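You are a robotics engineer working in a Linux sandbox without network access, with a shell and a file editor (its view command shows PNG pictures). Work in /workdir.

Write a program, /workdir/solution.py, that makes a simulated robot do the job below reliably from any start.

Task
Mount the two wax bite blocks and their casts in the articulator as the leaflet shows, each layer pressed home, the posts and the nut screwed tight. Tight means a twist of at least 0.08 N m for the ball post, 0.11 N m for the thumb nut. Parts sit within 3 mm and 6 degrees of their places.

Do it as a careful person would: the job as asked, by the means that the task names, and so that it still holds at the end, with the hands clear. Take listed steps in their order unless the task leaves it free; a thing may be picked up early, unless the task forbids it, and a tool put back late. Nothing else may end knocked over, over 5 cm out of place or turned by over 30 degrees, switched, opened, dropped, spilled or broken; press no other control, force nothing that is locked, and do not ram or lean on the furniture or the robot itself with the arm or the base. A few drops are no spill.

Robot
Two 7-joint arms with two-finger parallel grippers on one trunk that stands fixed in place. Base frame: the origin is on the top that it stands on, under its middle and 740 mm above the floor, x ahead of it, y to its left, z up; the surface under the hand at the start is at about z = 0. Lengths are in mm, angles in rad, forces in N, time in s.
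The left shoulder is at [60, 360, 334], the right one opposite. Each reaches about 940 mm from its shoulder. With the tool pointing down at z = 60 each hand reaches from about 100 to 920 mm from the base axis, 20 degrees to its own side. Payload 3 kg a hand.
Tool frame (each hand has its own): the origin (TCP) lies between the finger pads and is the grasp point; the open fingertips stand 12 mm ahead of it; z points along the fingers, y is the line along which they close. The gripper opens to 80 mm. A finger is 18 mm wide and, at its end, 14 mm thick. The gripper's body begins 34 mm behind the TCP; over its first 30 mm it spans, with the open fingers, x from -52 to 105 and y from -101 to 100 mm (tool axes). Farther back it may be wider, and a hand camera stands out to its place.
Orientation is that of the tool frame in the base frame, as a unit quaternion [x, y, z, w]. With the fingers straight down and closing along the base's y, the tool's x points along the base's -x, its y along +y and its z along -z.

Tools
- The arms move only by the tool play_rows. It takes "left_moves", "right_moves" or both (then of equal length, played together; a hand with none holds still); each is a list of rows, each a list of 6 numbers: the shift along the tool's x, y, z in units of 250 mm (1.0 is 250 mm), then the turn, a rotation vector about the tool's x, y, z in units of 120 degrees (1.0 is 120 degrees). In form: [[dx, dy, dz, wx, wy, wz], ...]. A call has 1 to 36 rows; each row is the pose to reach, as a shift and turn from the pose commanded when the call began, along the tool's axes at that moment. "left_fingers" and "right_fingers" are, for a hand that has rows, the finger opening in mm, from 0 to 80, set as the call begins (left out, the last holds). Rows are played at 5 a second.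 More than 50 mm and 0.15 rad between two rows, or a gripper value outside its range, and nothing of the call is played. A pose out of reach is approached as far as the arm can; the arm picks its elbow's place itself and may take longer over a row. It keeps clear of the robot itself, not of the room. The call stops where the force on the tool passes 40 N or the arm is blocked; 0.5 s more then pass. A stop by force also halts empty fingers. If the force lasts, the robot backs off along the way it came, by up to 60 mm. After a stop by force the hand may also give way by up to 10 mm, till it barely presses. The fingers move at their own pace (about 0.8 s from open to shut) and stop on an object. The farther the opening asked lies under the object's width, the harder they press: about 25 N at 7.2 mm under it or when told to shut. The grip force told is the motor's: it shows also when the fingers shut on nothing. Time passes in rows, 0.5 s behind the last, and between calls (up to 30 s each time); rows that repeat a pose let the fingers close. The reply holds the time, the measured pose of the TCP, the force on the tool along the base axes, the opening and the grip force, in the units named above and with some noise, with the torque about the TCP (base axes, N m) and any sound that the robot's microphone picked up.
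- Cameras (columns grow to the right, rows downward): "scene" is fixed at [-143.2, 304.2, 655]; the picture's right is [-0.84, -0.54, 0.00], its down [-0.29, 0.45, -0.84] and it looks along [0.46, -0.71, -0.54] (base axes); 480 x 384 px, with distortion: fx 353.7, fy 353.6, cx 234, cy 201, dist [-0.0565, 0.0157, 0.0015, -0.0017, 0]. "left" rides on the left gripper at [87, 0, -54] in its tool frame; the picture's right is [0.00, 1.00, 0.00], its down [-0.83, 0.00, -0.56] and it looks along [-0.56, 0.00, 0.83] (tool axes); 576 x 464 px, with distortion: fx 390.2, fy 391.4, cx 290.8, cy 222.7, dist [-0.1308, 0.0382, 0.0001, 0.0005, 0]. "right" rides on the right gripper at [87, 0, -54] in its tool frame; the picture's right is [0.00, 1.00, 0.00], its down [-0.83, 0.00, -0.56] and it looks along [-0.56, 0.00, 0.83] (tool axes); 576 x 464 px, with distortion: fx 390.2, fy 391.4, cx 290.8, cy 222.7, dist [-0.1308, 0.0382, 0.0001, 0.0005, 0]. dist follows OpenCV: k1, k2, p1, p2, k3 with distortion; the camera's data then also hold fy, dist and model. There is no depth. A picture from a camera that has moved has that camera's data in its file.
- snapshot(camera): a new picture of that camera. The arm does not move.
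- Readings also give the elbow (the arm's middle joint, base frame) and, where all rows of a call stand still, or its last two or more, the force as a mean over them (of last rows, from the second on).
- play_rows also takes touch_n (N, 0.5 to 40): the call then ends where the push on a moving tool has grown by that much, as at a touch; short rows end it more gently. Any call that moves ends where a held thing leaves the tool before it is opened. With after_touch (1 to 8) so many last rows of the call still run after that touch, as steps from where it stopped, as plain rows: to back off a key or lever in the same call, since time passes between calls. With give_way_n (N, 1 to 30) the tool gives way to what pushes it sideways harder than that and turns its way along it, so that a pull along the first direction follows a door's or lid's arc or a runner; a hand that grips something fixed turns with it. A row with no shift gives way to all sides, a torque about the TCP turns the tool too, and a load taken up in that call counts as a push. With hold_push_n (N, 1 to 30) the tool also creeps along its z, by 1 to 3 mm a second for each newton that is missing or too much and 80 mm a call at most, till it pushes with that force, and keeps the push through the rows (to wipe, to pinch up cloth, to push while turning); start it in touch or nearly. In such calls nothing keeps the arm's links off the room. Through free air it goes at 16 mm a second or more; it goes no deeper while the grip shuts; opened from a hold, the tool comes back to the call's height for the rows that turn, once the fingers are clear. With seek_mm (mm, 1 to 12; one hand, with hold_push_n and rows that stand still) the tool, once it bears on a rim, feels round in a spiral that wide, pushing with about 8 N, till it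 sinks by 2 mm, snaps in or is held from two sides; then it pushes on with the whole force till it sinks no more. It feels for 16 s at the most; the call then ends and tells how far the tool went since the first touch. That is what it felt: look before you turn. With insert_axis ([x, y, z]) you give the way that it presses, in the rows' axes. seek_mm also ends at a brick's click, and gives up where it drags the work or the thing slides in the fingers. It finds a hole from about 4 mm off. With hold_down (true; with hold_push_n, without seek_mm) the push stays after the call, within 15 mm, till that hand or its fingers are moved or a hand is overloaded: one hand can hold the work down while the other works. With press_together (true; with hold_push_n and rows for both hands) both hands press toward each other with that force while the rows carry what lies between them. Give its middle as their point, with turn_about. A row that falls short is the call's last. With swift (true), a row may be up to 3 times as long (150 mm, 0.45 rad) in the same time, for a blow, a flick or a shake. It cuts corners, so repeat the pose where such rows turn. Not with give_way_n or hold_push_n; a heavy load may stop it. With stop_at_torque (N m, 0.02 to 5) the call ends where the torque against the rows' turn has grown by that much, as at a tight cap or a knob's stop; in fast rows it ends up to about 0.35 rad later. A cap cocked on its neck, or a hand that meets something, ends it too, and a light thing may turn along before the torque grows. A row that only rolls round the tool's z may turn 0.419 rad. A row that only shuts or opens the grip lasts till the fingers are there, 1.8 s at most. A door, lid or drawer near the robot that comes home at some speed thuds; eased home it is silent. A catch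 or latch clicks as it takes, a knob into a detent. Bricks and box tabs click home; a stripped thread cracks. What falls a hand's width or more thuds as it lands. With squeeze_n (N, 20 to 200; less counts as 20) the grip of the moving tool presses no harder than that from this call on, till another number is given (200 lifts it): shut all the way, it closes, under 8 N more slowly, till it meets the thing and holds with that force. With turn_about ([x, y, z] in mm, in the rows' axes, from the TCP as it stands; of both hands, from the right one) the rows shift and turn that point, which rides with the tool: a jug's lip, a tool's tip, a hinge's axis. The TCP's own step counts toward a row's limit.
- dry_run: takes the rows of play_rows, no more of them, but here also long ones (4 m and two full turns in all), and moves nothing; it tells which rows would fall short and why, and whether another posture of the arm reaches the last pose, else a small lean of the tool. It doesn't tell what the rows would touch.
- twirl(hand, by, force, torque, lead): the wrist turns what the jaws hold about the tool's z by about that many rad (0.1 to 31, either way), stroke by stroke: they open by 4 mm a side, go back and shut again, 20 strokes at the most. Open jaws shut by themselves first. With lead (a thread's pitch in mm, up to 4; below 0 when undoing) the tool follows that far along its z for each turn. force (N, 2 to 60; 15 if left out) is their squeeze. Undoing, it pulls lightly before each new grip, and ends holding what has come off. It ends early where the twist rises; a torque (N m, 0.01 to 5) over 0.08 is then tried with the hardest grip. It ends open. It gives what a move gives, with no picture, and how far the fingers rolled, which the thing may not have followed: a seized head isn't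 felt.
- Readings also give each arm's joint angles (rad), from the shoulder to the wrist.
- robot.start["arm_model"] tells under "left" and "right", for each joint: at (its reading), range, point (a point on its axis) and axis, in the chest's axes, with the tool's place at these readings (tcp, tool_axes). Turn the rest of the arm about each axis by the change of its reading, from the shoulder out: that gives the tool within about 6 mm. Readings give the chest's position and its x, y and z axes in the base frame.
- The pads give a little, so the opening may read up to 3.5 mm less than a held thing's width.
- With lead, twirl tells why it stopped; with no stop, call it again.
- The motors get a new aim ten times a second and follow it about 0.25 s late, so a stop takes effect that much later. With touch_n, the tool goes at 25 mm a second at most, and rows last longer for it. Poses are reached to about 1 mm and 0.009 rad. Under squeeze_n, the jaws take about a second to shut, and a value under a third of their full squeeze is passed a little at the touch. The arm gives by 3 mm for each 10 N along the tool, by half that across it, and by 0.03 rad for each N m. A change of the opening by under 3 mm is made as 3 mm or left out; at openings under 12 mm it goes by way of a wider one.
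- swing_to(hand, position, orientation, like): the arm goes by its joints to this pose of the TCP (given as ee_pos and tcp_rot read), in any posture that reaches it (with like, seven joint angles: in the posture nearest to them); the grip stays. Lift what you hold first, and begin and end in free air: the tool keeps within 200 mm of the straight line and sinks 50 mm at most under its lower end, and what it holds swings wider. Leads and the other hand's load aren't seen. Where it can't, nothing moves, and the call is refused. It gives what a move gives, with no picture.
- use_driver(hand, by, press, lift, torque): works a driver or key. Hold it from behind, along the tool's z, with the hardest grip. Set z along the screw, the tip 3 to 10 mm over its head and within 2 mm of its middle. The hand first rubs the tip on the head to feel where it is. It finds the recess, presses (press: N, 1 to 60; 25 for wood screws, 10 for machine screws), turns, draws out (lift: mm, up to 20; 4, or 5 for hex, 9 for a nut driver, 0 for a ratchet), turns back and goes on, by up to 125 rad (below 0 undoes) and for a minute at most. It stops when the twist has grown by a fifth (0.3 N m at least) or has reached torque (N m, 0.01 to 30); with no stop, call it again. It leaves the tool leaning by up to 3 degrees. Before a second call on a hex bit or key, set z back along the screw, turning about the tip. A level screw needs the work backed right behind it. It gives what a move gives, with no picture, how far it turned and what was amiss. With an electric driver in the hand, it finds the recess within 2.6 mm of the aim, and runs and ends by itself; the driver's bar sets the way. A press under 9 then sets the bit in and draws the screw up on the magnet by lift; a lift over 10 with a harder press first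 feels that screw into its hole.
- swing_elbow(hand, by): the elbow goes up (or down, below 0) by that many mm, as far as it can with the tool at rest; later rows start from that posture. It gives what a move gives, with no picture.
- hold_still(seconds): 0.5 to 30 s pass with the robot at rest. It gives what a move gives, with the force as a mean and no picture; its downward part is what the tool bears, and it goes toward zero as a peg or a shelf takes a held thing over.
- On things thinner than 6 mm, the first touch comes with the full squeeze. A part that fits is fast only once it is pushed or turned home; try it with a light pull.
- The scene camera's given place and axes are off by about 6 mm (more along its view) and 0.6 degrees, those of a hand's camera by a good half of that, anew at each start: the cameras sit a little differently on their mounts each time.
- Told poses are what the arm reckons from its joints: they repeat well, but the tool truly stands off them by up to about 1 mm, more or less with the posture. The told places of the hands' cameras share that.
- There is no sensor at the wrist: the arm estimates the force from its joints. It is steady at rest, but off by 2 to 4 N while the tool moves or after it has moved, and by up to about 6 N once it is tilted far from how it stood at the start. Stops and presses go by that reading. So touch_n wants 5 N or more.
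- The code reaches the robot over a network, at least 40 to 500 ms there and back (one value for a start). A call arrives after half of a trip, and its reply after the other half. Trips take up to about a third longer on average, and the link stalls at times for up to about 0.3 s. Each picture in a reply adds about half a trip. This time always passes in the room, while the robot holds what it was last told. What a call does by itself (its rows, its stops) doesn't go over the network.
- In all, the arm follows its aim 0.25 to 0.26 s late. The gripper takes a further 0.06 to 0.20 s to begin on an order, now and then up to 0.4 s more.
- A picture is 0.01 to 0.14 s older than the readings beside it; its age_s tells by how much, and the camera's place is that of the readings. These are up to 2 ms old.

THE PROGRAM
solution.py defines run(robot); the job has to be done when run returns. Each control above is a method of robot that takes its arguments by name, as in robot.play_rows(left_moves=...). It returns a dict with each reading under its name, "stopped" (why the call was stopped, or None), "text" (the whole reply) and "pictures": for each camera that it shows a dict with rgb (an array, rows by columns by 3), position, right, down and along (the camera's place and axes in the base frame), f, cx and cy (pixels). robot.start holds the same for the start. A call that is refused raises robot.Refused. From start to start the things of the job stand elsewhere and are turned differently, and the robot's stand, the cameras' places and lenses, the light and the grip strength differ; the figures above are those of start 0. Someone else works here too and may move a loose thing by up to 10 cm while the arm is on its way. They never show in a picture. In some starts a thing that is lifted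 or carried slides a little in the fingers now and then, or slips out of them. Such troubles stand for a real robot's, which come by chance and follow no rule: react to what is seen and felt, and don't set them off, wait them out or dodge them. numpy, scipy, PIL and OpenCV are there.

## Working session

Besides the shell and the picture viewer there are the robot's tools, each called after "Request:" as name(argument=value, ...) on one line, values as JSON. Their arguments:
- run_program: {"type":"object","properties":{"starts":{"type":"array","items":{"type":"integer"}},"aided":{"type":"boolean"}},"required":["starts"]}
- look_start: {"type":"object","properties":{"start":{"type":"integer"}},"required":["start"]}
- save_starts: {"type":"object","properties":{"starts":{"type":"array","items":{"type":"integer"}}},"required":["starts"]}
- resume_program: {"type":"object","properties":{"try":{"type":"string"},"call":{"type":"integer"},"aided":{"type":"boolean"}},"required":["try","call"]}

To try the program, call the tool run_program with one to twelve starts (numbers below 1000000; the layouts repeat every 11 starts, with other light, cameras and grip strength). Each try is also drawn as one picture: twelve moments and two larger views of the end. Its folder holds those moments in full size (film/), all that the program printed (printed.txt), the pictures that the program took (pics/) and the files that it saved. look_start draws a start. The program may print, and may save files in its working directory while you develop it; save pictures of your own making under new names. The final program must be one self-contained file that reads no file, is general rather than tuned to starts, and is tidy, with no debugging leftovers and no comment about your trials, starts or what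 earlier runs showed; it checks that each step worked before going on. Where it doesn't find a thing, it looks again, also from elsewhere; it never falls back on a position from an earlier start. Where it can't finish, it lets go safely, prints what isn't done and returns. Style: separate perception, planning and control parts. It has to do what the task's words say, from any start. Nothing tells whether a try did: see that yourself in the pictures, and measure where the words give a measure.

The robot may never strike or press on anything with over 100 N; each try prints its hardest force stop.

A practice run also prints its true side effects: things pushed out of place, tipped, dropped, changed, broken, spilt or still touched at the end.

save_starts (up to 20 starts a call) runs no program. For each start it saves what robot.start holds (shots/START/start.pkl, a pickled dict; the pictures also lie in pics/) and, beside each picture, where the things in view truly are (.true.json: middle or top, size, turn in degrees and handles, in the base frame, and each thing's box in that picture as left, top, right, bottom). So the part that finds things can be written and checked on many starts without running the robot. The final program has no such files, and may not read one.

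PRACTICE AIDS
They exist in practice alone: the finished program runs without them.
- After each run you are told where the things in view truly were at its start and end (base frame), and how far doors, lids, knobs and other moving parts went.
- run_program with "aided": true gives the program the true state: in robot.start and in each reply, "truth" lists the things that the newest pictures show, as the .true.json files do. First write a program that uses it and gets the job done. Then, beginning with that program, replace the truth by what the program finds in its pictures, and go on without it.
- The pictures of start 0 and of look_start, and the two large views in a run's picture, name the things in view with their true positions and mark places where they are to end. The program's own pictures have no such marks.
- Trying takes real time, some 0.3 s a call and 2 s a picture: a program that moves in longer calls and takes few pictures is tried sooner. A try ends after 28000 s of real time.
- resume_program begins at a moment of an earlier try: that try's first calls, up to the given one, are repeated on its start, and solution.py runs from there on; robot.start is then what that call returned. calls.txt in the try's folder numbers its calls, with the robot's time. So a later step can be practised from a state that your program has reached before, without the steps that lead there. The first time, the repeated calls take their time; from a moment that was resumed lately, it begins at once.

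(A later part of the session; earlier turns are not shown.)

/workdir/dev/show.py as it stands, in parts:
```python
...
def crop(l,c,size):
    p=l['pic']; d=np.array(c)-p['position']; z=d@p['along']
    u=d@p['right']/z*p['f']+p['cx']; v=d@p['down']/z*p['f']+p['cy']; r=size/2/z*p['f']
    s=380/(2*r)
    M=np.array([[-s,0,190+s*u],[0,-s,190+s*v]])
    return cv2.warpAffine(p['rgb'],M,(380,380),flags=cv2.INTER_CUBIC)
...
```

Request:
run_program(starts=[41,42,43,45,47,48,50,51], aided=true)

```text
start 41: the program crashed; ended at 157 s after 80 calls; force stops 0; side effects: ar post0 is still touched; picture: runs/040_start41/film.png
truly, at the start (base frame, mm): articulator base middle [277.0, -462.0, 12.0], turned -96.0 degrees; articulator top arm middle [465.0, -457.0, 9.0], turned 2.0 degrees; incisal pin middle [405.0, -675.0, 69.0], turned -78.0 degrees; white-topped mounting plate middle [200.0, -319.0, 13.0], turned -84.0 degrees; horseshoe master cast middle [330.0, -335.0, 14.0], turned -89.0 degrees; horseshoe bite block middle [462.0, -306.0, 10.0], turned -108.0 degrees; palate bite block middle [184.0, -604.0, 10.0], turned -113.0 degrees; keyed master cast middle [324.0, -592.0, 13.0], turned -90.0 degrees; blue-topped mounting plate middle [420.0, -595.0, 19.0], turned -94.0 degrees; ball post middle [301.0, -697.0, 64.0], turned 102.0 degrees; ball post middle [354.0, -685.0, 64.0], turned 102.0 degrees; thumb nut middle [315.0, -249.0, 8.0], turned 79.0 degrees; flask lid middle [490.0, -30.0, 6.0], turned -90.0 degrees; flask ring middle [372.0, -45.0, 23.0], turned -93.0 degrees; knock-out disc middle [435.0, -170.0, 4.0], turned -90.0 degrees; waxed lower denture middle [341.0, -170.0, 11.0], turned -84.0 degrees
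truly, at the end (base frame, mm): articulator base middle [277.0, -462.0, 12.0], turned -96.0 degrees; articulator top arm middle [465.0, -457.0, 9.0], turned 2.0 degrees; incisal pin middle [409.0, -671.0, 70.0], turned -76.0 degrees; white-topped mounting plate middle [200.0, -319.0, 13.0], turned -84.0 degrees; horseshoe master cast middle [330.0, -335.0, 14.0], turned -89.0 degrees; palate bite block middle [184.0, -604.0, 10.0], turned -113.0 degrees; keyed master cast middle [324.0, -592.0, 13.0], turned -90.0 degrees; blue-topped mounting plate middle [420.0, -595.0, 19.0], turned -94.0 degrees; ball post middle [301.0, -697.0, 92.0], turned 103.0 degrees; ball post middle [355.0, -685.0, 64.0], turned 102.0 degrees; incisal table middle [167.0, -223.0, 7.0], turned 79.0 degrees; post holder middle [355.0, -685.0, 17.0], turned -78.0 degrees; orange towel middle [251.0, -883.0, 18.0], its own corners [[272.0, -869.0, 3.0], [321.0, -985.0, 12.0], [185.0, -913.0, 6.0], [235.0, -740.0, 3.0]], 34% lying open; bite leaflet middle [644.0, -459.0, 133.0], turned -91.0 degrees
incisal pin r w14 y350 t-7 r0 [([409.0, -671.0, 70.0], 1), ([301.0, -697.0, 64.0], 0), ([355.0, -685.0, 64.0], 0)]
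Traceback (most recent call last):
  File "solution.py", line 20, in run
    j.set_down(level(j.load.origin),hold); a.look(); print(part.name,fmt(hold),[(t['centre'],t['tilt']) for t in LOG[-1]['truth'] if t['name'] in('incisal pin','ball post')])
    ~~~~~~~~~~^^^^^^^^^^^^^^^^^^^^^^^^^^^
  File "/workdir/dev/rig.py", line 24, in g
    o=f(self,*a,**k)
  File "/workdir/src/60_job.py", line 181, in set_down
    raise Setback(f"the spot for the {load.part.name} is not free")
core.Setback: the spot for the first ball post is not free

start 42: the program crashed; ended at 157 s after 84 calls; force stops 0; side effects: none; picture: runs/040_start42/film.png
truly, at the start (base frame, mm): articulator base middle [288.0, -158.0, 12.0], turned -96.0 degrees; articulator top arm middle [461.0, -161.0, 9.0], turned -1.0 degrees; incisal pin middle [394.0, -392.0, 69.0], turned -94.0 degrees; white-topped mounting plate middle [165.0, -31.0, 13.0], turned -88.0 degrees; horseshoe master cast middle [326.0, -19.0, 14.0], turned -93.0 degrees; horseshoe bite block middle [441.0, 6.0, 10.0], turned -59.0 degrees; palate bite block middle [143.0, -226.0, 10.0], turned -85.0 degrees; keyed master cast middle [333.0, -304.0, 13.0], turned -98.0 degrees; blue-topped mounting plate middle [455.0, -296.0, 19.0], turned -99.0 degrees; ball post middle [288.0, -384.0, 64.0], turned 86.0 degrees; ball post middle [343.0, -388.0, 64.0], turned 86.0 degrees; incisal table middle [242.0, 55.0, 7.0], turned 76.0 degrees; thumb nut middle [306.0, 60.0, 8.0], turned 82.0 degrees; bite leaflet middle [646.0, -118.0, 133.0], turned -90.0 degrees; orange towel middle [251.0, -583.0, 18.0], its own corners [[272.0, -569.0, 3.0], [321.0, -685.0, 12.0], [185.0, -613.0, 6.0], [235.0, -440.0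, 3.0]], 34% lying open; post holder middle [343.0, -388.0, 17.0], turned -94.0 degrees
truly, at the end (base frame, mm): articulator base middle [288.0, -158.0, 12.0], turned -96.0 degrees; articulator top arm middle [461.0, -161.0, 9.0], turned -1.0 degrees; incisal pin middle [393.0, -391.0, 69.0], turned -95.0 degrees; white-topped mounting plate middle [165.0, -31.0, 13.0], turned -88.0 degrees; horseshoe master cast middle [326.0, -19.0, 14.0], turned -93.0 degrees; horseshoe bite block middle [441.0, 6.0, 10.0], turned -59.0 degrees; palate bite block middle [143.0, -226.0, 10.0], turned -85.0 degrees; keyed master cast middle [333.0, -304.0, 13.0], turned -98.0 degrees; blue-topped mounting plate middle [455.0, -296.0, 19.0], turned -99.0 degrees; ball post middle [288.0, -384.0, 64.0], turned 86.0 degrees; ball post middle [343.0, -388.0, 64.0], turned 86.0 degrees; incisal table middle [242.0, 55.0, 7.0], turned 76.0 degrees; thumb nut middle [306.0, 60.0, 8.0], turned 82.0 degrees; post holder middle [343.0, -388.0, 17.0], turned -94.0 degrees; orange towel middle [251.0, -583.0, 18.0], its own corners [[272.0, -569.0, 3.0], [321.0, -685.0, 12.0], [185.0, -613.0, 6.0], [235.0, -440.0, 3.0]], 34% lying open; bite leaflet middle [646.0, -118.0, 133.0], turned -90.0 degrees
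incisal pin r w14 y70 t-14 r0 [([393.0, -391.0, 69.0], 6), ([288.0, -384.0, 64.0], 0), ([343.0, -388.0, 64.0], 0)]
Traceback (most recent call last):
  File "solution.py", line 8, in run
    j.pick_up(part,hold); a=j.load.arm; prior=j.load.in_hand; views=[]
    ~~~~~~~~~^^^^^^^^^^^
  File "/workdir/src/60_job.py", line 149, in pick_up
    arm, height = self.take(part, hold), lift_height(part, self.things)
                  ~~~~~~~~~^^^^^^^^^^^^
  File "/workdir/dev/rig.py", line 24, in g
    o=f(self,*a,**k)
  File "/workdir/src/60_job.py", line 144, in take
    raise Setback(f"the fingers did not close on the {part.name} as they should")
core.Setback: the fingers did not close on the first ball post as they should

start 43: the program crashed; ended at 107 s after 50 calls; force stops 0; side effects: none; picture: runs/040_start43/film.png
truly, at the start (base frame, mm): articulator base middle [285.0, -170.0, 12.0], turned -95.0 degrees; articulator top arm middle [475.0, -162.0, 9.0], turned 0.0 degrees; incisal pin middle [322.0, -382.0, 69.0], turned -93.0 degrees; white-topped mounting plate middle [161.0, -34.0, 13.0], turned -113.0 degrees; horseshoe master cast middle [328.0, -23.0, 14.0], turned -102.0 degrees; horseshoe bite block middle [452.0, -3.0, 10.0], turned -55.0 degrees; palate bite block middle [121.0, -184.0, 10.0], turned -102.0 degrees; keyed master cast middle [314.0, -301.0, 13.0], turned -87.0 degrees; blue-topped mounting plate middle [451.0, -325.0, 19.0], turned -113.0 degrees; ball post middle [216.0, -376.0, 64.0], turned 87.0 degrees; ball post middle [271.0, -379.0, 64.0], turned 87.0 degrees; incisal table middle [249.0, -38.0, 7.0], turned 57.0 degrees; thumb nut middle [327.0, 58.0, 8.0], turned 81.0 degrees; bite leaflet middle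 [648.0, -152.0, 133.0], turned -90.0 degrees; post holder middle [271.0, -379.0, 17.0], turned -93.0 degrees; orange towel middle [251.0, -583.0, 18.0], its own corners [[272.0, -569.0, 3.0], [321.0, -685.0, 12.0], [185.0, -613.0, 6.0], [235.0, -440.0, 3.0]], 34% lying open
truly, at the end (base frame, mm): articulator base middle [285.0, -170.0, 12.0], turned -95.0 degrees; articulator top arm middle [475.0, -162.0, 9.0], turned 0.0 degrees; incisal pin middle [292.0, -206.0, 17.0], turned 50.0 degrees; white-topped mounting plate middle [161.0, -34.0, 13.0], turned -113.0 degrees; horseshoe master cast middle [328.0, -23.0, 14.0], turned -102.0 degrees; horseshoe bite block middle [452.0, -3.0, 10.0], turned -55.0 degrees; palate bite block middle [121.0, -184.0, 10.0], turned -102.0 degrees; keyed master cast middle [314.0, -301.0, 13.0], turned -87.0 degrees; blue-topped mounting plate middle [451.0, -325.0, 19.0], turned -113.0 degrees; ball post middle [216.0, -376.0, 64.0], turned 87.0 degrees; ball post middle [271.0, -379.0, 64.0], turned 87.0 degrees; incisal table middle [249.0, -38.0, 7.0], turned 57.0 degrees; thumb nut middle [327.0, 58.0, 8.0], turned 81.0 degrees; bite leaflet middle [648.0, -152.0, 133.0], turned -90.0 degrees; post holder middle [271.0, -379.0, 17.0], turned -93.0 degrees; knock-out disc middle [435.0, 130.0, 4.0], turned -90.0 degrees
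the left arm was stopped on its way
the incisal pin slipped out of the fingers
Traceback (most recent call last):
  File "solution.py", line 20, in run
    j.set_down(level(j.load.origin),hold); a.look(); print(part.name,fmt(hold),[(t['centre'],t['tilt']) for t in LOG[-1]['truth'] if t['name'] in('incisal pin','ball post')])
                     ^^^^^^^^^^^^^
AttributeError: 'NoneType' object has no attribute 'origin'

start 45: the program ran to its end; ended at 158 s after 91 calls; force stops 0; side effects: none; picture: runs/040_start45/film.png
truly, at the start (base frame, mm): articulator base middle [254.0, -170.0, 12.0], turned -93.0 degrees; articulator top arm middle [475.0, -162.0, 9.0], turned 0.0 degrees; incisal pin middle [399.0, -375.0, 69.0], turned -78.0 degrees; white-topped mounting plate middle [216.0, -39.0, 13.0], turned -92.0 degrees; horseshoe master cast middle [317.0, -34.0, 14.0], turned -95.0 degrees; horseshoe bite block middle [418.0, -25.0, 10.0], turned -84.0 degrees; palate bite block middle [205.0, -299.0, 10.0], turned -110.0 degrees; keyed master cast middle [321.0, -295.0, 13.0], turned -88.0 degrees; blue-topped mounting plate middle [410.0, -295.0, 19.0], turned -89.0 degrees; ball post middle [295.0, -397.0, 64.0], turned 102.0 degrees; ball post middle [349.0, -386.0, 64.0], turned 102.0 degrees; incisal table middle [150.0, 20.0, 7.0], turned 93.0 degrees; thumb nut middle [430.0, 44.0, 8.0], turned 108.0 degrees; bite leaflet middle [642.0, -160.0, 133.0], turned -90.0 degrees; post holder middle [349.0, -386.0, 17.0], turned -78.0 degrees; orange towel middle [251.0, -583.0, 18.0], its own corners [[272.0, -569.0, 3.0], [321.0, -685.0, 12.0], [185.0, -613.0, 6.0], [235.0, -440.0, 3.0]], 34% lying open
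truly, at the end (base frame, mm): articulator base middle [254.0, -170.0, 12.0], turned -93.0 degrees; articulator top arm middle [475.0, -162.0, 9.0], turned 0.0 degrees; incisal pin middle [403.0, -369.0, 69.0], turned -77.0 degrees; white-topped mounting plate middle [216.0, -39.0, 13.0], turned -92.0 degrees; horseshoe master cast middle [317.0, -34.0, 14.0], turned -95.0 degrees; horseshoe bite block middle [418.0, -25.0, 10.0], turned -84.0 degrees; palate bite block middle [205.0, -299.0, 10.0], turned -110.0 degrees; keyed master cast middle [321.0, -295.0, 13.0], turned -88.0 degrees; blue-topped mounting plate middle [410.0, -295.0, 19.0], turned -89.0 degrees; ball post middle [296.0, -398.0, 64.0], turned 102.0 degrees; ball post middle [349.0, -386.0, 64.0], turned 102.0 degrees; incisal table middle [150.0, 20.0, 7.0], turned 93.0 degrees; thumb nut middle [430.0, 44.0, 8.0], turned 108.0 degrees; post holder middle [349.0, -386.0, 17.0], turned -78.0 degrees; orange towel middle [251.0, -583.0, 18.0], its own corners [[272.0, -569.0, 3.0], [321.0, -685.0, 12.0], [185.0, -613.0, 6.0], [235.0, -440.0, 3.0]], 34% lying open; bite leaflet middle [642.0, -160.0, 133.0], turned -90.0 degrees
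incisal pin l w14 y170 t-14 r0 [([403.0, -369.0, 69.0], 6), ([295.0, -397.0, 64.0], 0), ([349.0, -386.0, 64.0], 0)]
first ball post l w18 y220 t0 r0 [([403.0, -369.0, 69.0], 6), ([296.0, -398.0, 64.0], 0), ([349.0, -386.0, 64.0], 0)]

start 47: the program crashed; ended at 140 s after 83 calls; force stops 0; side effects: ar post0 is still touched; picture: runs/040_start47/film.png
truly, at the start (base frame, mm): articulator base middle [302.0, -163.0, 12.0], turned -96.0 degrees; articulator top arm middle [475.0, -162.0, 9.0], turned 0.0 degrees; incisal pin middle [346.0, -383.0, 69.0], turned -81.0 degrees; horseshoe master cast middle [320.0, -16.0, 14.0], turned -98.0 degrees; horseshoe bite block middle [461.0, -2.0, 10.0], turned -78.0 degrees; palate bite block middle [212.0, -298.0, 10.0], turned -100.0 degrees; keyed master cast middle [343.0, -299.0, 13.0], turned -88.0 degrees; blue-topped mounting plate middle [477.0, -305.0, 19.0], turned -71.0 degrees; ball post middle [241.0, -399.0, 64.0], turned 99.0 degrees; ball post middle [295.0, -390.0, 64.0], turned 99.0 degrees; thumb nut middle [430.0, 64.0, 8.0], turned 90.0 degrees; post holder middle [295.0, -390.0, 17.0], turned -81.0 degrees; bite leaflet middle [642.0, -160.0, 133.0], turned -90.0 degrees; knock-out disc middle [435.0, 130.0, 4.0], turned -90.0 degrees; orange towel middle [251.0, -583.0, 18.0], its own corners [[272.0, -569.0, 3.0], [321.0, -685.0, 12.0], [185.0, -613.0, 6.0], [235.0, -440.0, 3.0]], 34% lying open; waxed lower denture middle [340.0, 130.0, 11.0], turned -84.0 degrees
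truly, at the end (base frame, mm): articulator base middle [302.0, -163.0, 12.0], turned -96.0 degrees; articulator top arm middle [475.0, -162.0, 9.0], turned 0.0 degrees; horseshoe master cast middle [320.0, -16.0, 14.0], turned -98.0 degrees; horseshoe bite block middle [461.0, -2.0, 10.0], turned -78.0 degrees; palate bite block middle [212.0, -298.0, 10.0], turned -100.0 degrees; keyed master cast middle [343.0, -299.0, 13.0], turned -88.0 degrees; blue-topped mounting plate middle [477.0, -305.0, 19.0], turned -71.0 degrees; ball post middle [240.0, -398.0, 92.0], turned 99.0 degrees; ball post middle [295.0, -390.0, 64.0], turned 99.0 degrees; thumb nut middle [430.0, 64.0, 8.0], turned 90.0 degrees; post holder middle [295.0, -390.0, 17.0], turned -81.0 degrees; orange towel middle [251.0, -583.0, 18.0], its own corners [[272.0, -569.0, 3.0], [321.0, -685.0, 12.0], [185.0, -613.0, 6.0], [235.0, -440.0, 3.0]], 34% lying open
incisal pin l w14 y40 t10 r0 [([344.0, -382.0, 69.0], 7), ([241.0, -399.0, 64.0], 0), ([295.0, -390.0, 64.0], 0)]
Traceback (most recent call last):
  File "solution.py", line 20, in run
    j.set_down(level(j.load.origin),hold); a.look(); print(part.name,fmt(hold),[(t['centre'],t['tilt']) for t in LOG[-1]['truth'] if t['name'] in('incisal pin','ball post')])
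    ~~~~~~~~~~^^^^^^^^^^^^^^^^^^^^^^^^^^^
  File "/workdir/dev/rig.py", line 24, in g
    o=f(self,*a,**k)
  File "/workdir/src/60_job.py", line 181, in set_down
    raise Setback(f"the spot for the {load.part.name} is not free")
core.Setback: the spot for the first ball post is not free

start 48: the program crashed; ended at 137 s after 84 calls; force stops 0; side effects: ar post0 is still touched; picture: runs/040_start48/film.png
truly, at the start (base frame, mm): articulator base middle [277.0, -470.0, 12.0], turned -87.0 degrees; articulator top arm middle [458.0, -461.0, 9.0], turned 0.0 degrees; incisal pin middle [285.0, -694.0, 69.0], turned -97.0 degrees; white-topped mounting plate middle [204.0, -323.0, 13.0], turned -98.0 degrees; horseshoe master cast middle [324.0, -325.0, 14.0], turned -96.0 degrees; horseshoe bite block middle [434.0, -307.0, 10.0], turned -80.0 degrees; palate bite block middle [193.0, -594.0, 10.0], turned -81.0 degrees; keyed master cast middle [312.0, -594.0, 13.0], turned -80.0 degrees; blue-topped mounting plate middle [396.0, -637.0, 19.0], turned -93.0 degrees; ball post middle [179.0, -682.0, 64.0], turned 83.0 degrees; ball post middle [233.0, -688.0, 64.0], turned 83.0 degrees; incisal table middle [258.0, -246.0, 7.0], turned 82.0 degrees; thumb nut middle [311.0, -250.0, 8.0], turned 95.0 degrees; flask lid middle [490.0, -30.0, 6.0], turned -90.0 degrees; flasking leaflet middle [642.0, 145.0, 133.0], turned -90.0 degrees; knock-out disc middle [435.0, -170.0, 4.0], turned -90.0 degrees
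truly, at the end (base frame, mm): articulator base middle [277.0, -470.0, 12.0], turned -87.0 degrees; articulator top arm middle [458.0, -461.0, 9.0], turned 0.0 degrees; incisal pin middle [288.0, -700.0, 69.0], turned -107.0 degrees; white-topped mounting plate middle [204.0, -323.0, 13.0], turned -98.0 degrees; palate bite block middle [193.0, -594.0, 10.0], turned -81.0 degrees; keyed master cast middle [312.0, -594.0, 13.0], turned -80.0 degrees; blue-topped mounting plate middle [396.0, -637.0, 19.0], turned -93.0 degrees; ball post middle [179.0, -682.0, 91.0], turned 83.0 degrees; ball post middle [233.0, -688.0, 64.0], turned 83.0 degrees; post holder middle [233.0, -688.0, 17.0], turned -97.0 degrees; orange towel middle [251.0, -883.0, 18.0], its own corners [[272.0, -869.0, 3.0], [321.0, -985.0, 12.0], [185.0, -913.0, 6.0], [235.0, -740.0, 3.0]], 34% lying open
incisal pin r w14 y330 t-7 r0 [([288.0, -700.0, 69.0], 7), ([179.0, -682.0, 64.0], 0), ([233.0, -688.0, 64.0], 0)]
Traceback (most recent call last):
  File "solution.py", line 20, in run
    j.set_down(level(j.load.origin),hold); a.look(); print(part.name,fmt(hold),[(t['centre'],t['tilt']) for t in LOG[-1]['truth'] if t['name'] in('incisal pin','ball post')])
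    ~~~~~~~~~~^^^^^^^^^^^^^^^^^^^^^^^^^^^
  File "/workdir/dev/rig.py", line 24, in g
    o=f(self,*a,**k)
  File "/workdir/src/60_job.py", line 181, in set_down
    raise Setback(f"the spot for the {load.part.name} is not free")
core.Setback: the spot for the first ball post is not free

start 50: the program ran to its end; ended at 159 s after 93 calls; force stops 0; side effects: none; picture: runs/040_start50/film.png
truly, at the start (base frame, mm): articulator base middle [287.0, -165.0, 12.0], turned -91.0 degrees; articulator top arm middle [475.0, -162.0, 9.0], turned 0.0 degrees; incisal pin middle [479.0, -397.0, 69.0], turned -95.0 degrees; white-topped mounting plate middle [144.0, -146.0, 13.0], turned -76.0 degrees; horseshoe master cast middle [328.0, -17.0, 14.0], turned -96.0 degrees; horseshoe bite block middle [450.0, 2.0, 10.0], turned -74.0 degrees; palate bite block middle [222.0, -287.0, 10.0], turned -81.0 degrees; keyed master cast middle [334.0, -287.0, 13.0], turned -82.0 degrees; blue-topped mounting plate middle [414.0, -305.0, 19.0], turned -91.0 degrees; ball post middle [373.0, -387.0, 64.0], turned 85.0 degrees; ball post middle [428.0, -392.0, 64.0], turned 85.0 degrees; incisal table middle [217.0, 56.0, 7.0], turned 104.0 degrees; thumb nut middle [227.0, -4.0, 8.0], turned 102.0 degrees; bite leaflet middle [642.0, -160.0, 133.0], turned -90.0 degrees; orange towel middle [251.0, -583.0, 18.0], its own corners [[272.0, -569.0, 3.0], [321.0, -685.0, 12.0], [185.0, -613.0, 6.0], [235.0, -440.0, 3.0]], 34% lying open; post holder middle [428.0, -392.0, 17.0], turned -95.0 degrees
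truly, at the end (base frame, mm): articulator base middle [287.0, -165.0, 12.0], turned -91.0 degrees; articulator top arm middle [475.0, -162.0, 9.0], turned 0.0 degrees; incisal pin middle [487.0, -399.0, 69.0], turned -94.0 degrees; white-topped mounting plate middle [144.0, -146.0, 13.0], turned -76.0 degrees; horseshoe master cast middle [328.0, -17.0, 14.0], turned -96.0 degrees; horseshoe bite block middle [450.0, 2.0, 10.0], turned -74.0 degrees; palate bite block middle [222.0, -287.0, 10.0], turned -81.0 degrees; keyed master cast middle [334.0, -287.0, 13.0], turned -82.0 degrees; blue-topped mounting plate middle [414.0, -305.0, 19.0], turned -91.0 degrees; ball post middle [372.0, -388.0, 64.0], turned 85.0 degrees; ball post middle [428.0, -392.0, 64.0], turned 85.0 degrees; incisal table middle [217.0, 56.0, 7.0], turned 104.0 degrees; thumb nut middle [227.0, -4.0, 8.0], turned 102.0 degrees; post holder middle [428.0, -392.0, 17.0], turned -95.0 degrees; orange towel middle [251.0, -583.0, 18.0], its own corners [[272.0, -569.0, 3.0], [321.0, -685.0, 12.0], [185.0, -613.0, 6.0], [235.0, -440.0, 3.0]], 34% lying open; bite leaflet middle [642.0, -160.0, 133.0], turned -90.0 degrees
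incisal pin r w14 y200 t0 r0 [([487.0, -399.0, 69.0], 7), ([373.0, -387.0, 64.0], 0), ([428.0, -392.0, 64.0], 0)]
first ball post l w18 y250 t-7 r0 [([487.0, -399.0, 69.0], 7), ([372.0, -388.0, 64.0], 0), ([428.0, -392.0, 64.0], 0)]

start 51: the program crashed; ended at 138 s after 83 calls; force stops 0; side effects: ar post0 is still touched; picture: runs/040_start51/film.png
truly, at the start (base frame, mm): articulator base middle [272.0, -153.0, 12.0], turned -88.0 degrees; articulator top arm middle [475.0, -162.0, 9.0], turned 0.0 degrees; incisal pin middle [344.0, -370.0, 69.0], turned -87.0 degrees; white-topped mounting plate middle [178.0, -25.0, 13.0], turned -72.0 degrees; horseshoe master cast middle [329.0, -7.0, 14.0], turned -96.0 degrees; horseshoe bite block middle [417.0, -26.0, 10.0], turned -107.0 degrees; palate bite block middle [127.0, -206.0, 10.0], turned -66.0 degrees; keyed master cast middle [334.0, -283.0, 13.0], turned -86.0 degrees; blue-topped mounting plate middle [424.0, -332.0, 19.0], turned -103.0 degrees; ball post middle [237.0, -375.0, 64.0], turned 93.0 degrees; ball post middle [292.0, -372.0, 64.0], turned 93.0 degrees; incisal table middle [175.0, 51.0, 7.0], turned 79.0 degrees; thumb nut middle [418.0, 82.0, 8.0], turned 111.0 degrees; bite leaflet middle [647.0, -173.0, 133.0], turned -90.0 degrees; orange towel middle [251.0, -583.0, 18.0], its own corners [[272.0, -569.0, 3.0], [321.0, -685.0, 12.0], [185.0, -613.0, 6.0], [235.0, -440.0, 3.0]], 34% lying open; post holder middle [292.0, -372.0, 17.0], turned -87.0 degrees
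truly, at the end (base frame, mm): articulator base middle [272.0, -153.0, 12.0], turned -88.0 degrees; articulator top arm middle [475.0, -162.0, 9.0], turned 0.0 degrees; white-topped mounting plate middle [178.0, -25.0, 13.0], turned -72.0 degrees; horseshoe master cast middle [329.0, -7.0, 14.0], turned -96.0 degrees; horseshoe bite block middle [417.0, -26.0, 10.0], turned -107.0 degrees; palate bite block middle [127.0, -206.0, 10.0], turned -66.0 degrees; keyed master cast middle [334.0, -283.0, 13.0], turned -86.0 degrees; blue-topped mounting plate middle [424.0, -332.0, 19.0], turned -103.0 degrees; ball post middle [236.0, -374.0, 92.0], turned 93.0 degrees; ball post middle [292.0, -371.0, 64.0], turned 93.0 degrees; incisal table middle [175.0, 51.0, 7.0], turned 79.0 degrees; thumb nut middle [418.0, 82.0, 8.0], turned 111.0 degrees; post holder middle [292.0, -371.0, 17.0], turned -87.0 degrees; orange towel middle [251.0, -583.0, 18.0], its own corners [[272.0, -569.0, 3.0], [321.0, -685.0, 12.0], [185.0, -613.0, 6.0], [235.0, -440.0, 3.0]], 34% lying open
incisal pin l w14 y300 t10 r0 [([345.0, -373.0, 69.0], 7), ([237.0, -375.0, 64.0], 0), ([292.0, -371.0, 64.0], 0)]
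Traceback (most recent call last):
  File "solution.py", line 20, in run
    j.set_down(level(j.load.origin),hold); a.look(); print(part.name,fmt(hold),[(t['centre'],t['tilt']) for t in LOG[-1]['truth'] if t['name'] in('incisal pin','ball post')])
    ~~~~~~~~~~^^^^^^^^^^^^^^^^^^^^^^^^^^^
  File "/workdir/dev/rig.py", line 24, in g
    o=f(self,*a,**k)
  File "/workdir/src/60_job.py", line 181, in set_down
    raise Setback(f"the spot for the {load.part.name} is not free")
core.Setback: the spot for the first ball post is not free
```

```bash
cd /workdir; for s in 42 43; do sed -n '/take incisal/,$p' runs/040_start$s/trace.txt | sed 's/; the commanded pose.*//; s/  */ /g' | cut -c1-200 | head -24; done; for s in 41 45 47 48 50 51; do sed -n '/take first/,$p' runs/040_start$s/trace.txt | grep "fit\|over floor" | sed 's/  */ /g; s/^[^]]*] fit//' | tr '\n' ';' | cut -c1-420; echo; done; ls runs/040_start45 runs/040_start41/pics | head -40 | tr '\n' ' '
```

```text
[29 44s] take incisal pin r w14 y70 t-14 r0
[33 74s] fit locate s=0.89 n=270 d=[ 0.1 -1.4 -0.2 0. 0. 0. ]
[33 74s] fit locate s=0.89 n=141 d=[-0.2 -0.4 -1.1 -3.9 0.1 -0. ]
[36 81s] grasp w=12.7 f=37.8
[55 99s] set_down [ 398.5 -392.6 4.2 85.7 0. ] r w14 y70 t-14 r0
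[60 105s] fit measure_held s=0.78 n=210 d=[-0.9 1.2 -0.9 0.5 0.4 0. ]
[60 105s] fit locate s=0.88 n=278 d=[ 0.2 0. -0.2 0. 0. -0. ]
[66 115s] press over floor 7.6:0(0) 5.6:0(2) 4.5:0(1) 4.0:2(0) 3.9:7(1)
[70 121s] take first ball post l w18 y290 t-14 r0
[73 132s] ! refused swing_to: it found no way there; nothing moved
[81 151s] fit locate s=0.84 n=303 d=[-0.8 0.5 0.5 -0. 0.1 -0.1]
[81 151s] fit locate s=0.78 n=159 d=[-0.2 0.6 1.1 0. 0. -0. ]
[84 157s] grasp w=0.0 f=29.0
[84 157s] SETBACK the fingers did not close on the first ball post as they should
[29 41s] take incisal pin l w14 y260 t-7 r0
[34 72s] fit locate s=0.94 n=132 d=[ 0.1 -0.8 0.4 -0. 0. -0.2]
[34 72s] fit locate s=0.80 n=128 d=[-0.2 0.3 -1.3 -2.5 -0.1 0. ]
[37 80s] grasp w=12.8 f=42.4
[47 104s] ! heard: thud | stopped (left hand): the held thing left the tool
[47 104s] SETBACK the left arm was stopped on its way
[48 106s] SETBACK the incisal pin slipped out of the fingers
 locate s=0.89 n=326 d=[-1. 0. 0.2 -0.1 0.1 0.1]; locate s=0.73 n=163 d=[0.2 0.5 0.7 0. 0. 0. ]; measure_held s=0.86 n=205 d=[ 0.2 0.4 -0. 0.4 -0.2 -0. ]; locate s=0.89 n=324 d=[-0.2 -0.3 -0. -0.1 0. 0.1];

 locate s=0.88 n=310 d=[ 0. -0.4 0.1 -0. 0. 0. ]; locate s=0.73 n=132 d=[ 0.2 0.2 0.8 -0. -0. -0. ]; measure_held s=0.83 n=182 d=[ 0.7 0.2 -0.4 0.6 -0.2 0. ]; locate s=0.89 n=315 d=[ 0. 0.4 -0.2 -0. 0. 0. ];[87 151s] press over floor 6.6:0(1) 5.6:1(1) 5.4:4(1) 5.4:6(0);

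 locate s=0.94 n=241 d=[-0.6 0.3 0.6 -0. 0. -0. ]; locate s=0.78 n=110 d=[ 0. 0. 0.3 -0. 0.1 0. ]; measure_held s=0.78 n=158 d=[ 0. -0.2 -1. 0.4 0. 0. ]; locate s=0.94 n=167 d=[-0.1 -0.1 0. -0. 0. 0. ];

 locate s=0.92 n=295 d=[-0.4 -0.3 0.4 0. 0.2 -0.1]; locate s=0.54 n=86 d=[ 0.2 -0.2 0.4 0.1 -0.1 -0. ]; measure_held s=0.78 n=138 d=[-1.4 -0.1 0.5 0.6 0.2 0. ]; locate s=0.91 n=294 d=[-0.1 -0. 0.2 0. 0.2 0. ];

 locate s=0.75 n=292 d=[-0.8 0.5 0.3 -0.1 0.1 -0.1]; locate s=0.58 n=149 d=[-0.1 0.2 0.3 0. 0. -0. ]; measure_held s=0.74 n=176 d=[-0.1 0.4 -0.2 -0.3 -0. -0. ]; locate s=0.78 n=284 d=[ 0. -0.1 -0. -0.1 0.1 0.1];[89 152s] press over floor 6.6:-0(0) 5.5:-0(1) 4.7:3(1) 4.6:5(1) 4.6:6(1);

 locate s=0.85 n=165 d=[ 0.7 0.3 1. -0. 0. 0.8]; locate s=0.46 n=83 d=[ 2.2 0.3 -0.6 -0.1 0.1 -0. ]; measure_held s=0.74 n=142 d=[-0.6 -0.2 -1.9 1.4 2.1 -0. ]; locate s=0.95 n=131 d=[ 0.3 -0.7 2.4 -2. -0. -0.6];

runs/040_start41/pics: 000_left.json 000_left.png 000_right.json 000_right.png 000_scene.json 000_scene.png 008_left.json 008_left.png 011_left.json 011_left.png 013_left.json 013_left.png 016_right.json 016_right.png 018_right.json 018_right.png 021_right.json 021_right.png 023_left.json 023_left.png 026_left.json 026_left.png 029_left.json 029_left.png 033_right.json 033_right.png 035_right.json 035_right.png 038_right.json 038_right.png 043_right.json 043_right.png 050_right.json 050_right.png 053_right.json 053_right.png 057_right.json 057_right.png 060_right.json 
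```

```bash
cd /workdir; tail -16 runs/040_start42/calls.txt | tr '\n' ';'; python - <<'EOF'
from PIL import Image
import glob,json
a=Image.open('/workdir/runs/040_start42/film.png').crop((0,600,1280,1000))
b=Image.open('/workdir/runs/040_start43/film.png').crop((0,600,1280,1000))
im=Image.new('RGB',(1280,800)); im.paste(a,(0,0)); im.paste(b,(0,400)); im.save('/tmp/a.png')
f=sorted(glob.glob('/workdir/runs/040_start42/pics/*left.json'))[-1]; print(f,open(f).read()[:400])
EOF
```

```text
68 118.1 s play_rows;69 121.2 s play_rows;70 121.4 s snapshot;71 127.5 s play_rows;72 132.4 s swing_to;73 133.0 s dry_run;74 136.3 s play_rows;75 140.0 s play_rows;76 144.1 s play_rows;77 148.6 s play_rows;78 151.2 s play_rows;79 151.4 s dry_run;80 151.7 s snapshot;81 153.7 s play_rows;82 155.7 s play_rows;83 157.2 s play_rows;/workdir/runs/040_start42/pics/099_left.json {"position": [198.5, -411.4, 178.8], "right": [-0.272, 0.9623, -0.0013], "down": [0.6394, 0.1817, 0.7471], "along": [0.7192, 0.2024, -0.6648], "f": 390.2, "cx": 290.8, "cy": 222.7, "fy": 391.4, "dist": [-0.1308, 0.0382, 0.0001, 0.0005, 0], "model": "radial", "age_s": 0.033}
```

View /tmp/a.png

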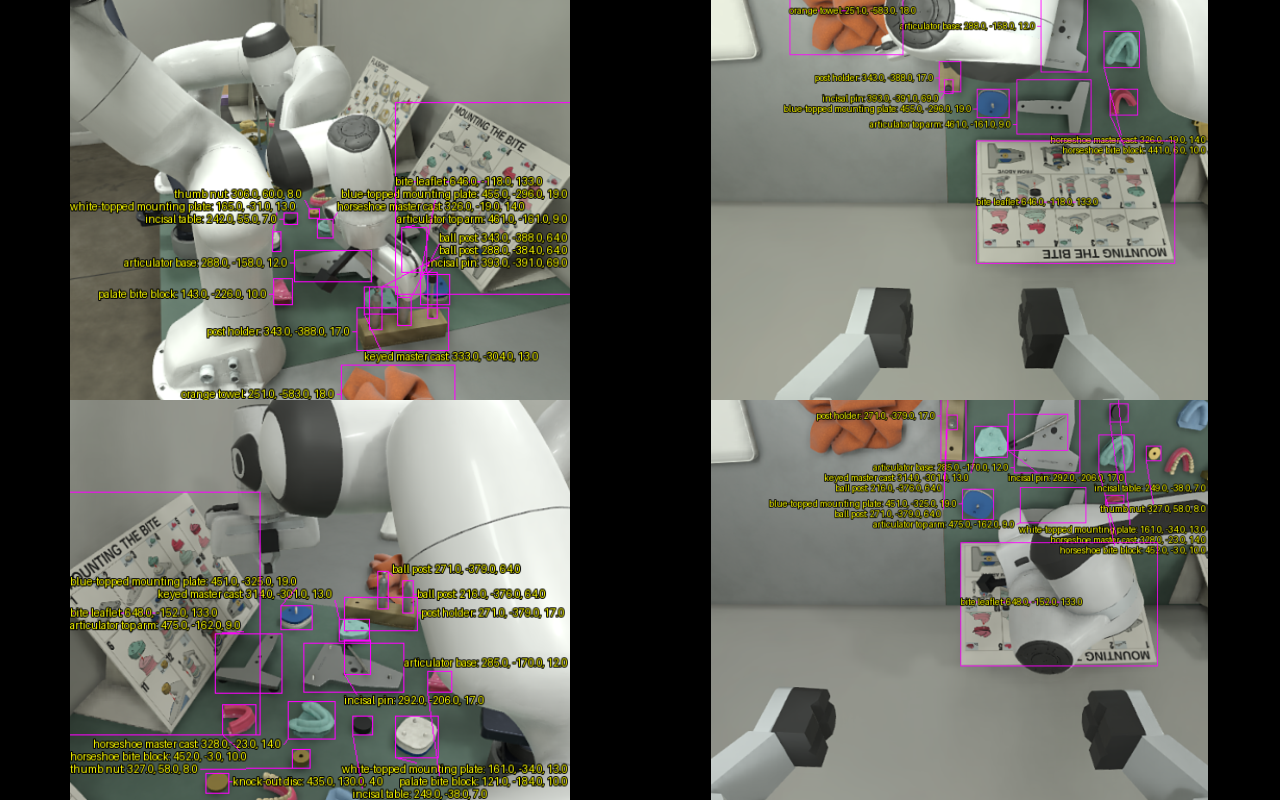

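```bash
cd /workdir; wc -l src/*.py dev/*.py; cat solution.py | head -50; ls runs | tail -20
```

```text
   198 src/10_geometry.py
   102 src/20_models.py
   149 src/25_parts.py
   197 src/30_vision.py
   104 src/33_detect.py
   191 src/35_survey.py
   420 src/40_planning.py
   127 src/50_control.py
   406 src/60_job.py
    48 dev/ba.py
     3 dev/core.py
    35 dev/data.py
    20 dev/det.py
    27 dev/det2.py
    17 dev/e1.py
    33 dev/e2.py
    78 dev/e3.py
    82 dev/e4.py
    30 dev/e5.py
    26 dev/e6.py
    30 dev/e7.py
    18 dev/e8.py
    38 dev/feas.py
    18 dev/hand.py
    45 dev/kin.py
    11 dev/layouts.py
    36 dev/lib0.py
    36 dev/lib1.py
   106 dev/lib2.py
   106 dev/rig.py
   120 dev/shapes.py
    12 dev/sheet.py
    20 dev/show.py
    22 dev/survey_data.py
    29 dev/why.py
  2940 total
import sys; sys.path.insert(0,'/workdir/dev')
from rig import *
import rig
def run(robot):
    j=begin(robot); j.get_ready(); j.survey([]); T=j.things; D=[]
    for part in (PIN,LEAFLET[6]):
        takes=j.planner.takes(part,T); rng=np.random.default_rng(int(START)); hs=sorted(takes,key=takes.get)[:60]; hold=hs[rng.integers(len(hs))]
        j.pick_up(part,hold); a=j.load.arm; prior=j.load.in_hand; views=[]
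        def shot(tag):
            a.look(); views.append(dict(LOG[-1],tag=tag))
        shot('rack')
        if part is PIN:
            for tag,goal in (('mat',shift(330,T[BASE][1,3]-100,130)),('base',T[BASE]@shift(0,30,60)),('base2',T[BASE]@shift(0,-30,100)),('arm',T[TOP_ARM]@shift(*PEG,47)),('arm2',T[TOP_ARM]@shift(*PEG,26))):
                puts=j.planner.rate([replace(hold,yaw=y) for y in range(0,360,30)],goal,without(T,part),[BASE,TOP_ARM],5)
                if not puts: continue
                h=min(puts,key=puts.get)
                try: j.hover(a,goal@h.pose,5); shot(tag)
                except Setback as e: print(e)
        D.append((part.name,fmt(hold),prior,views))
        j.set_down(level(j.load.origin),hold); a.look(); print(part.name,fmt(hold),[(t['centre'],t['tilt']) for t in LOG[-1]['truth'] if t['name'] in('incisal pin','ball post')])
    pickle.dump(D,open('pin.pkl','wb')); pickle.dump(LOG,open('log.pkl','wb'))
033_start0
033_start11
033_start22
033_start33
034_start40
034_start44
034_start46
034_start49
035_start46
036_start46
037_start46
039_start40
040_start41
040_start42
040_start43
040_start45
040_start47
040_start48
040_start50
040_start51
```

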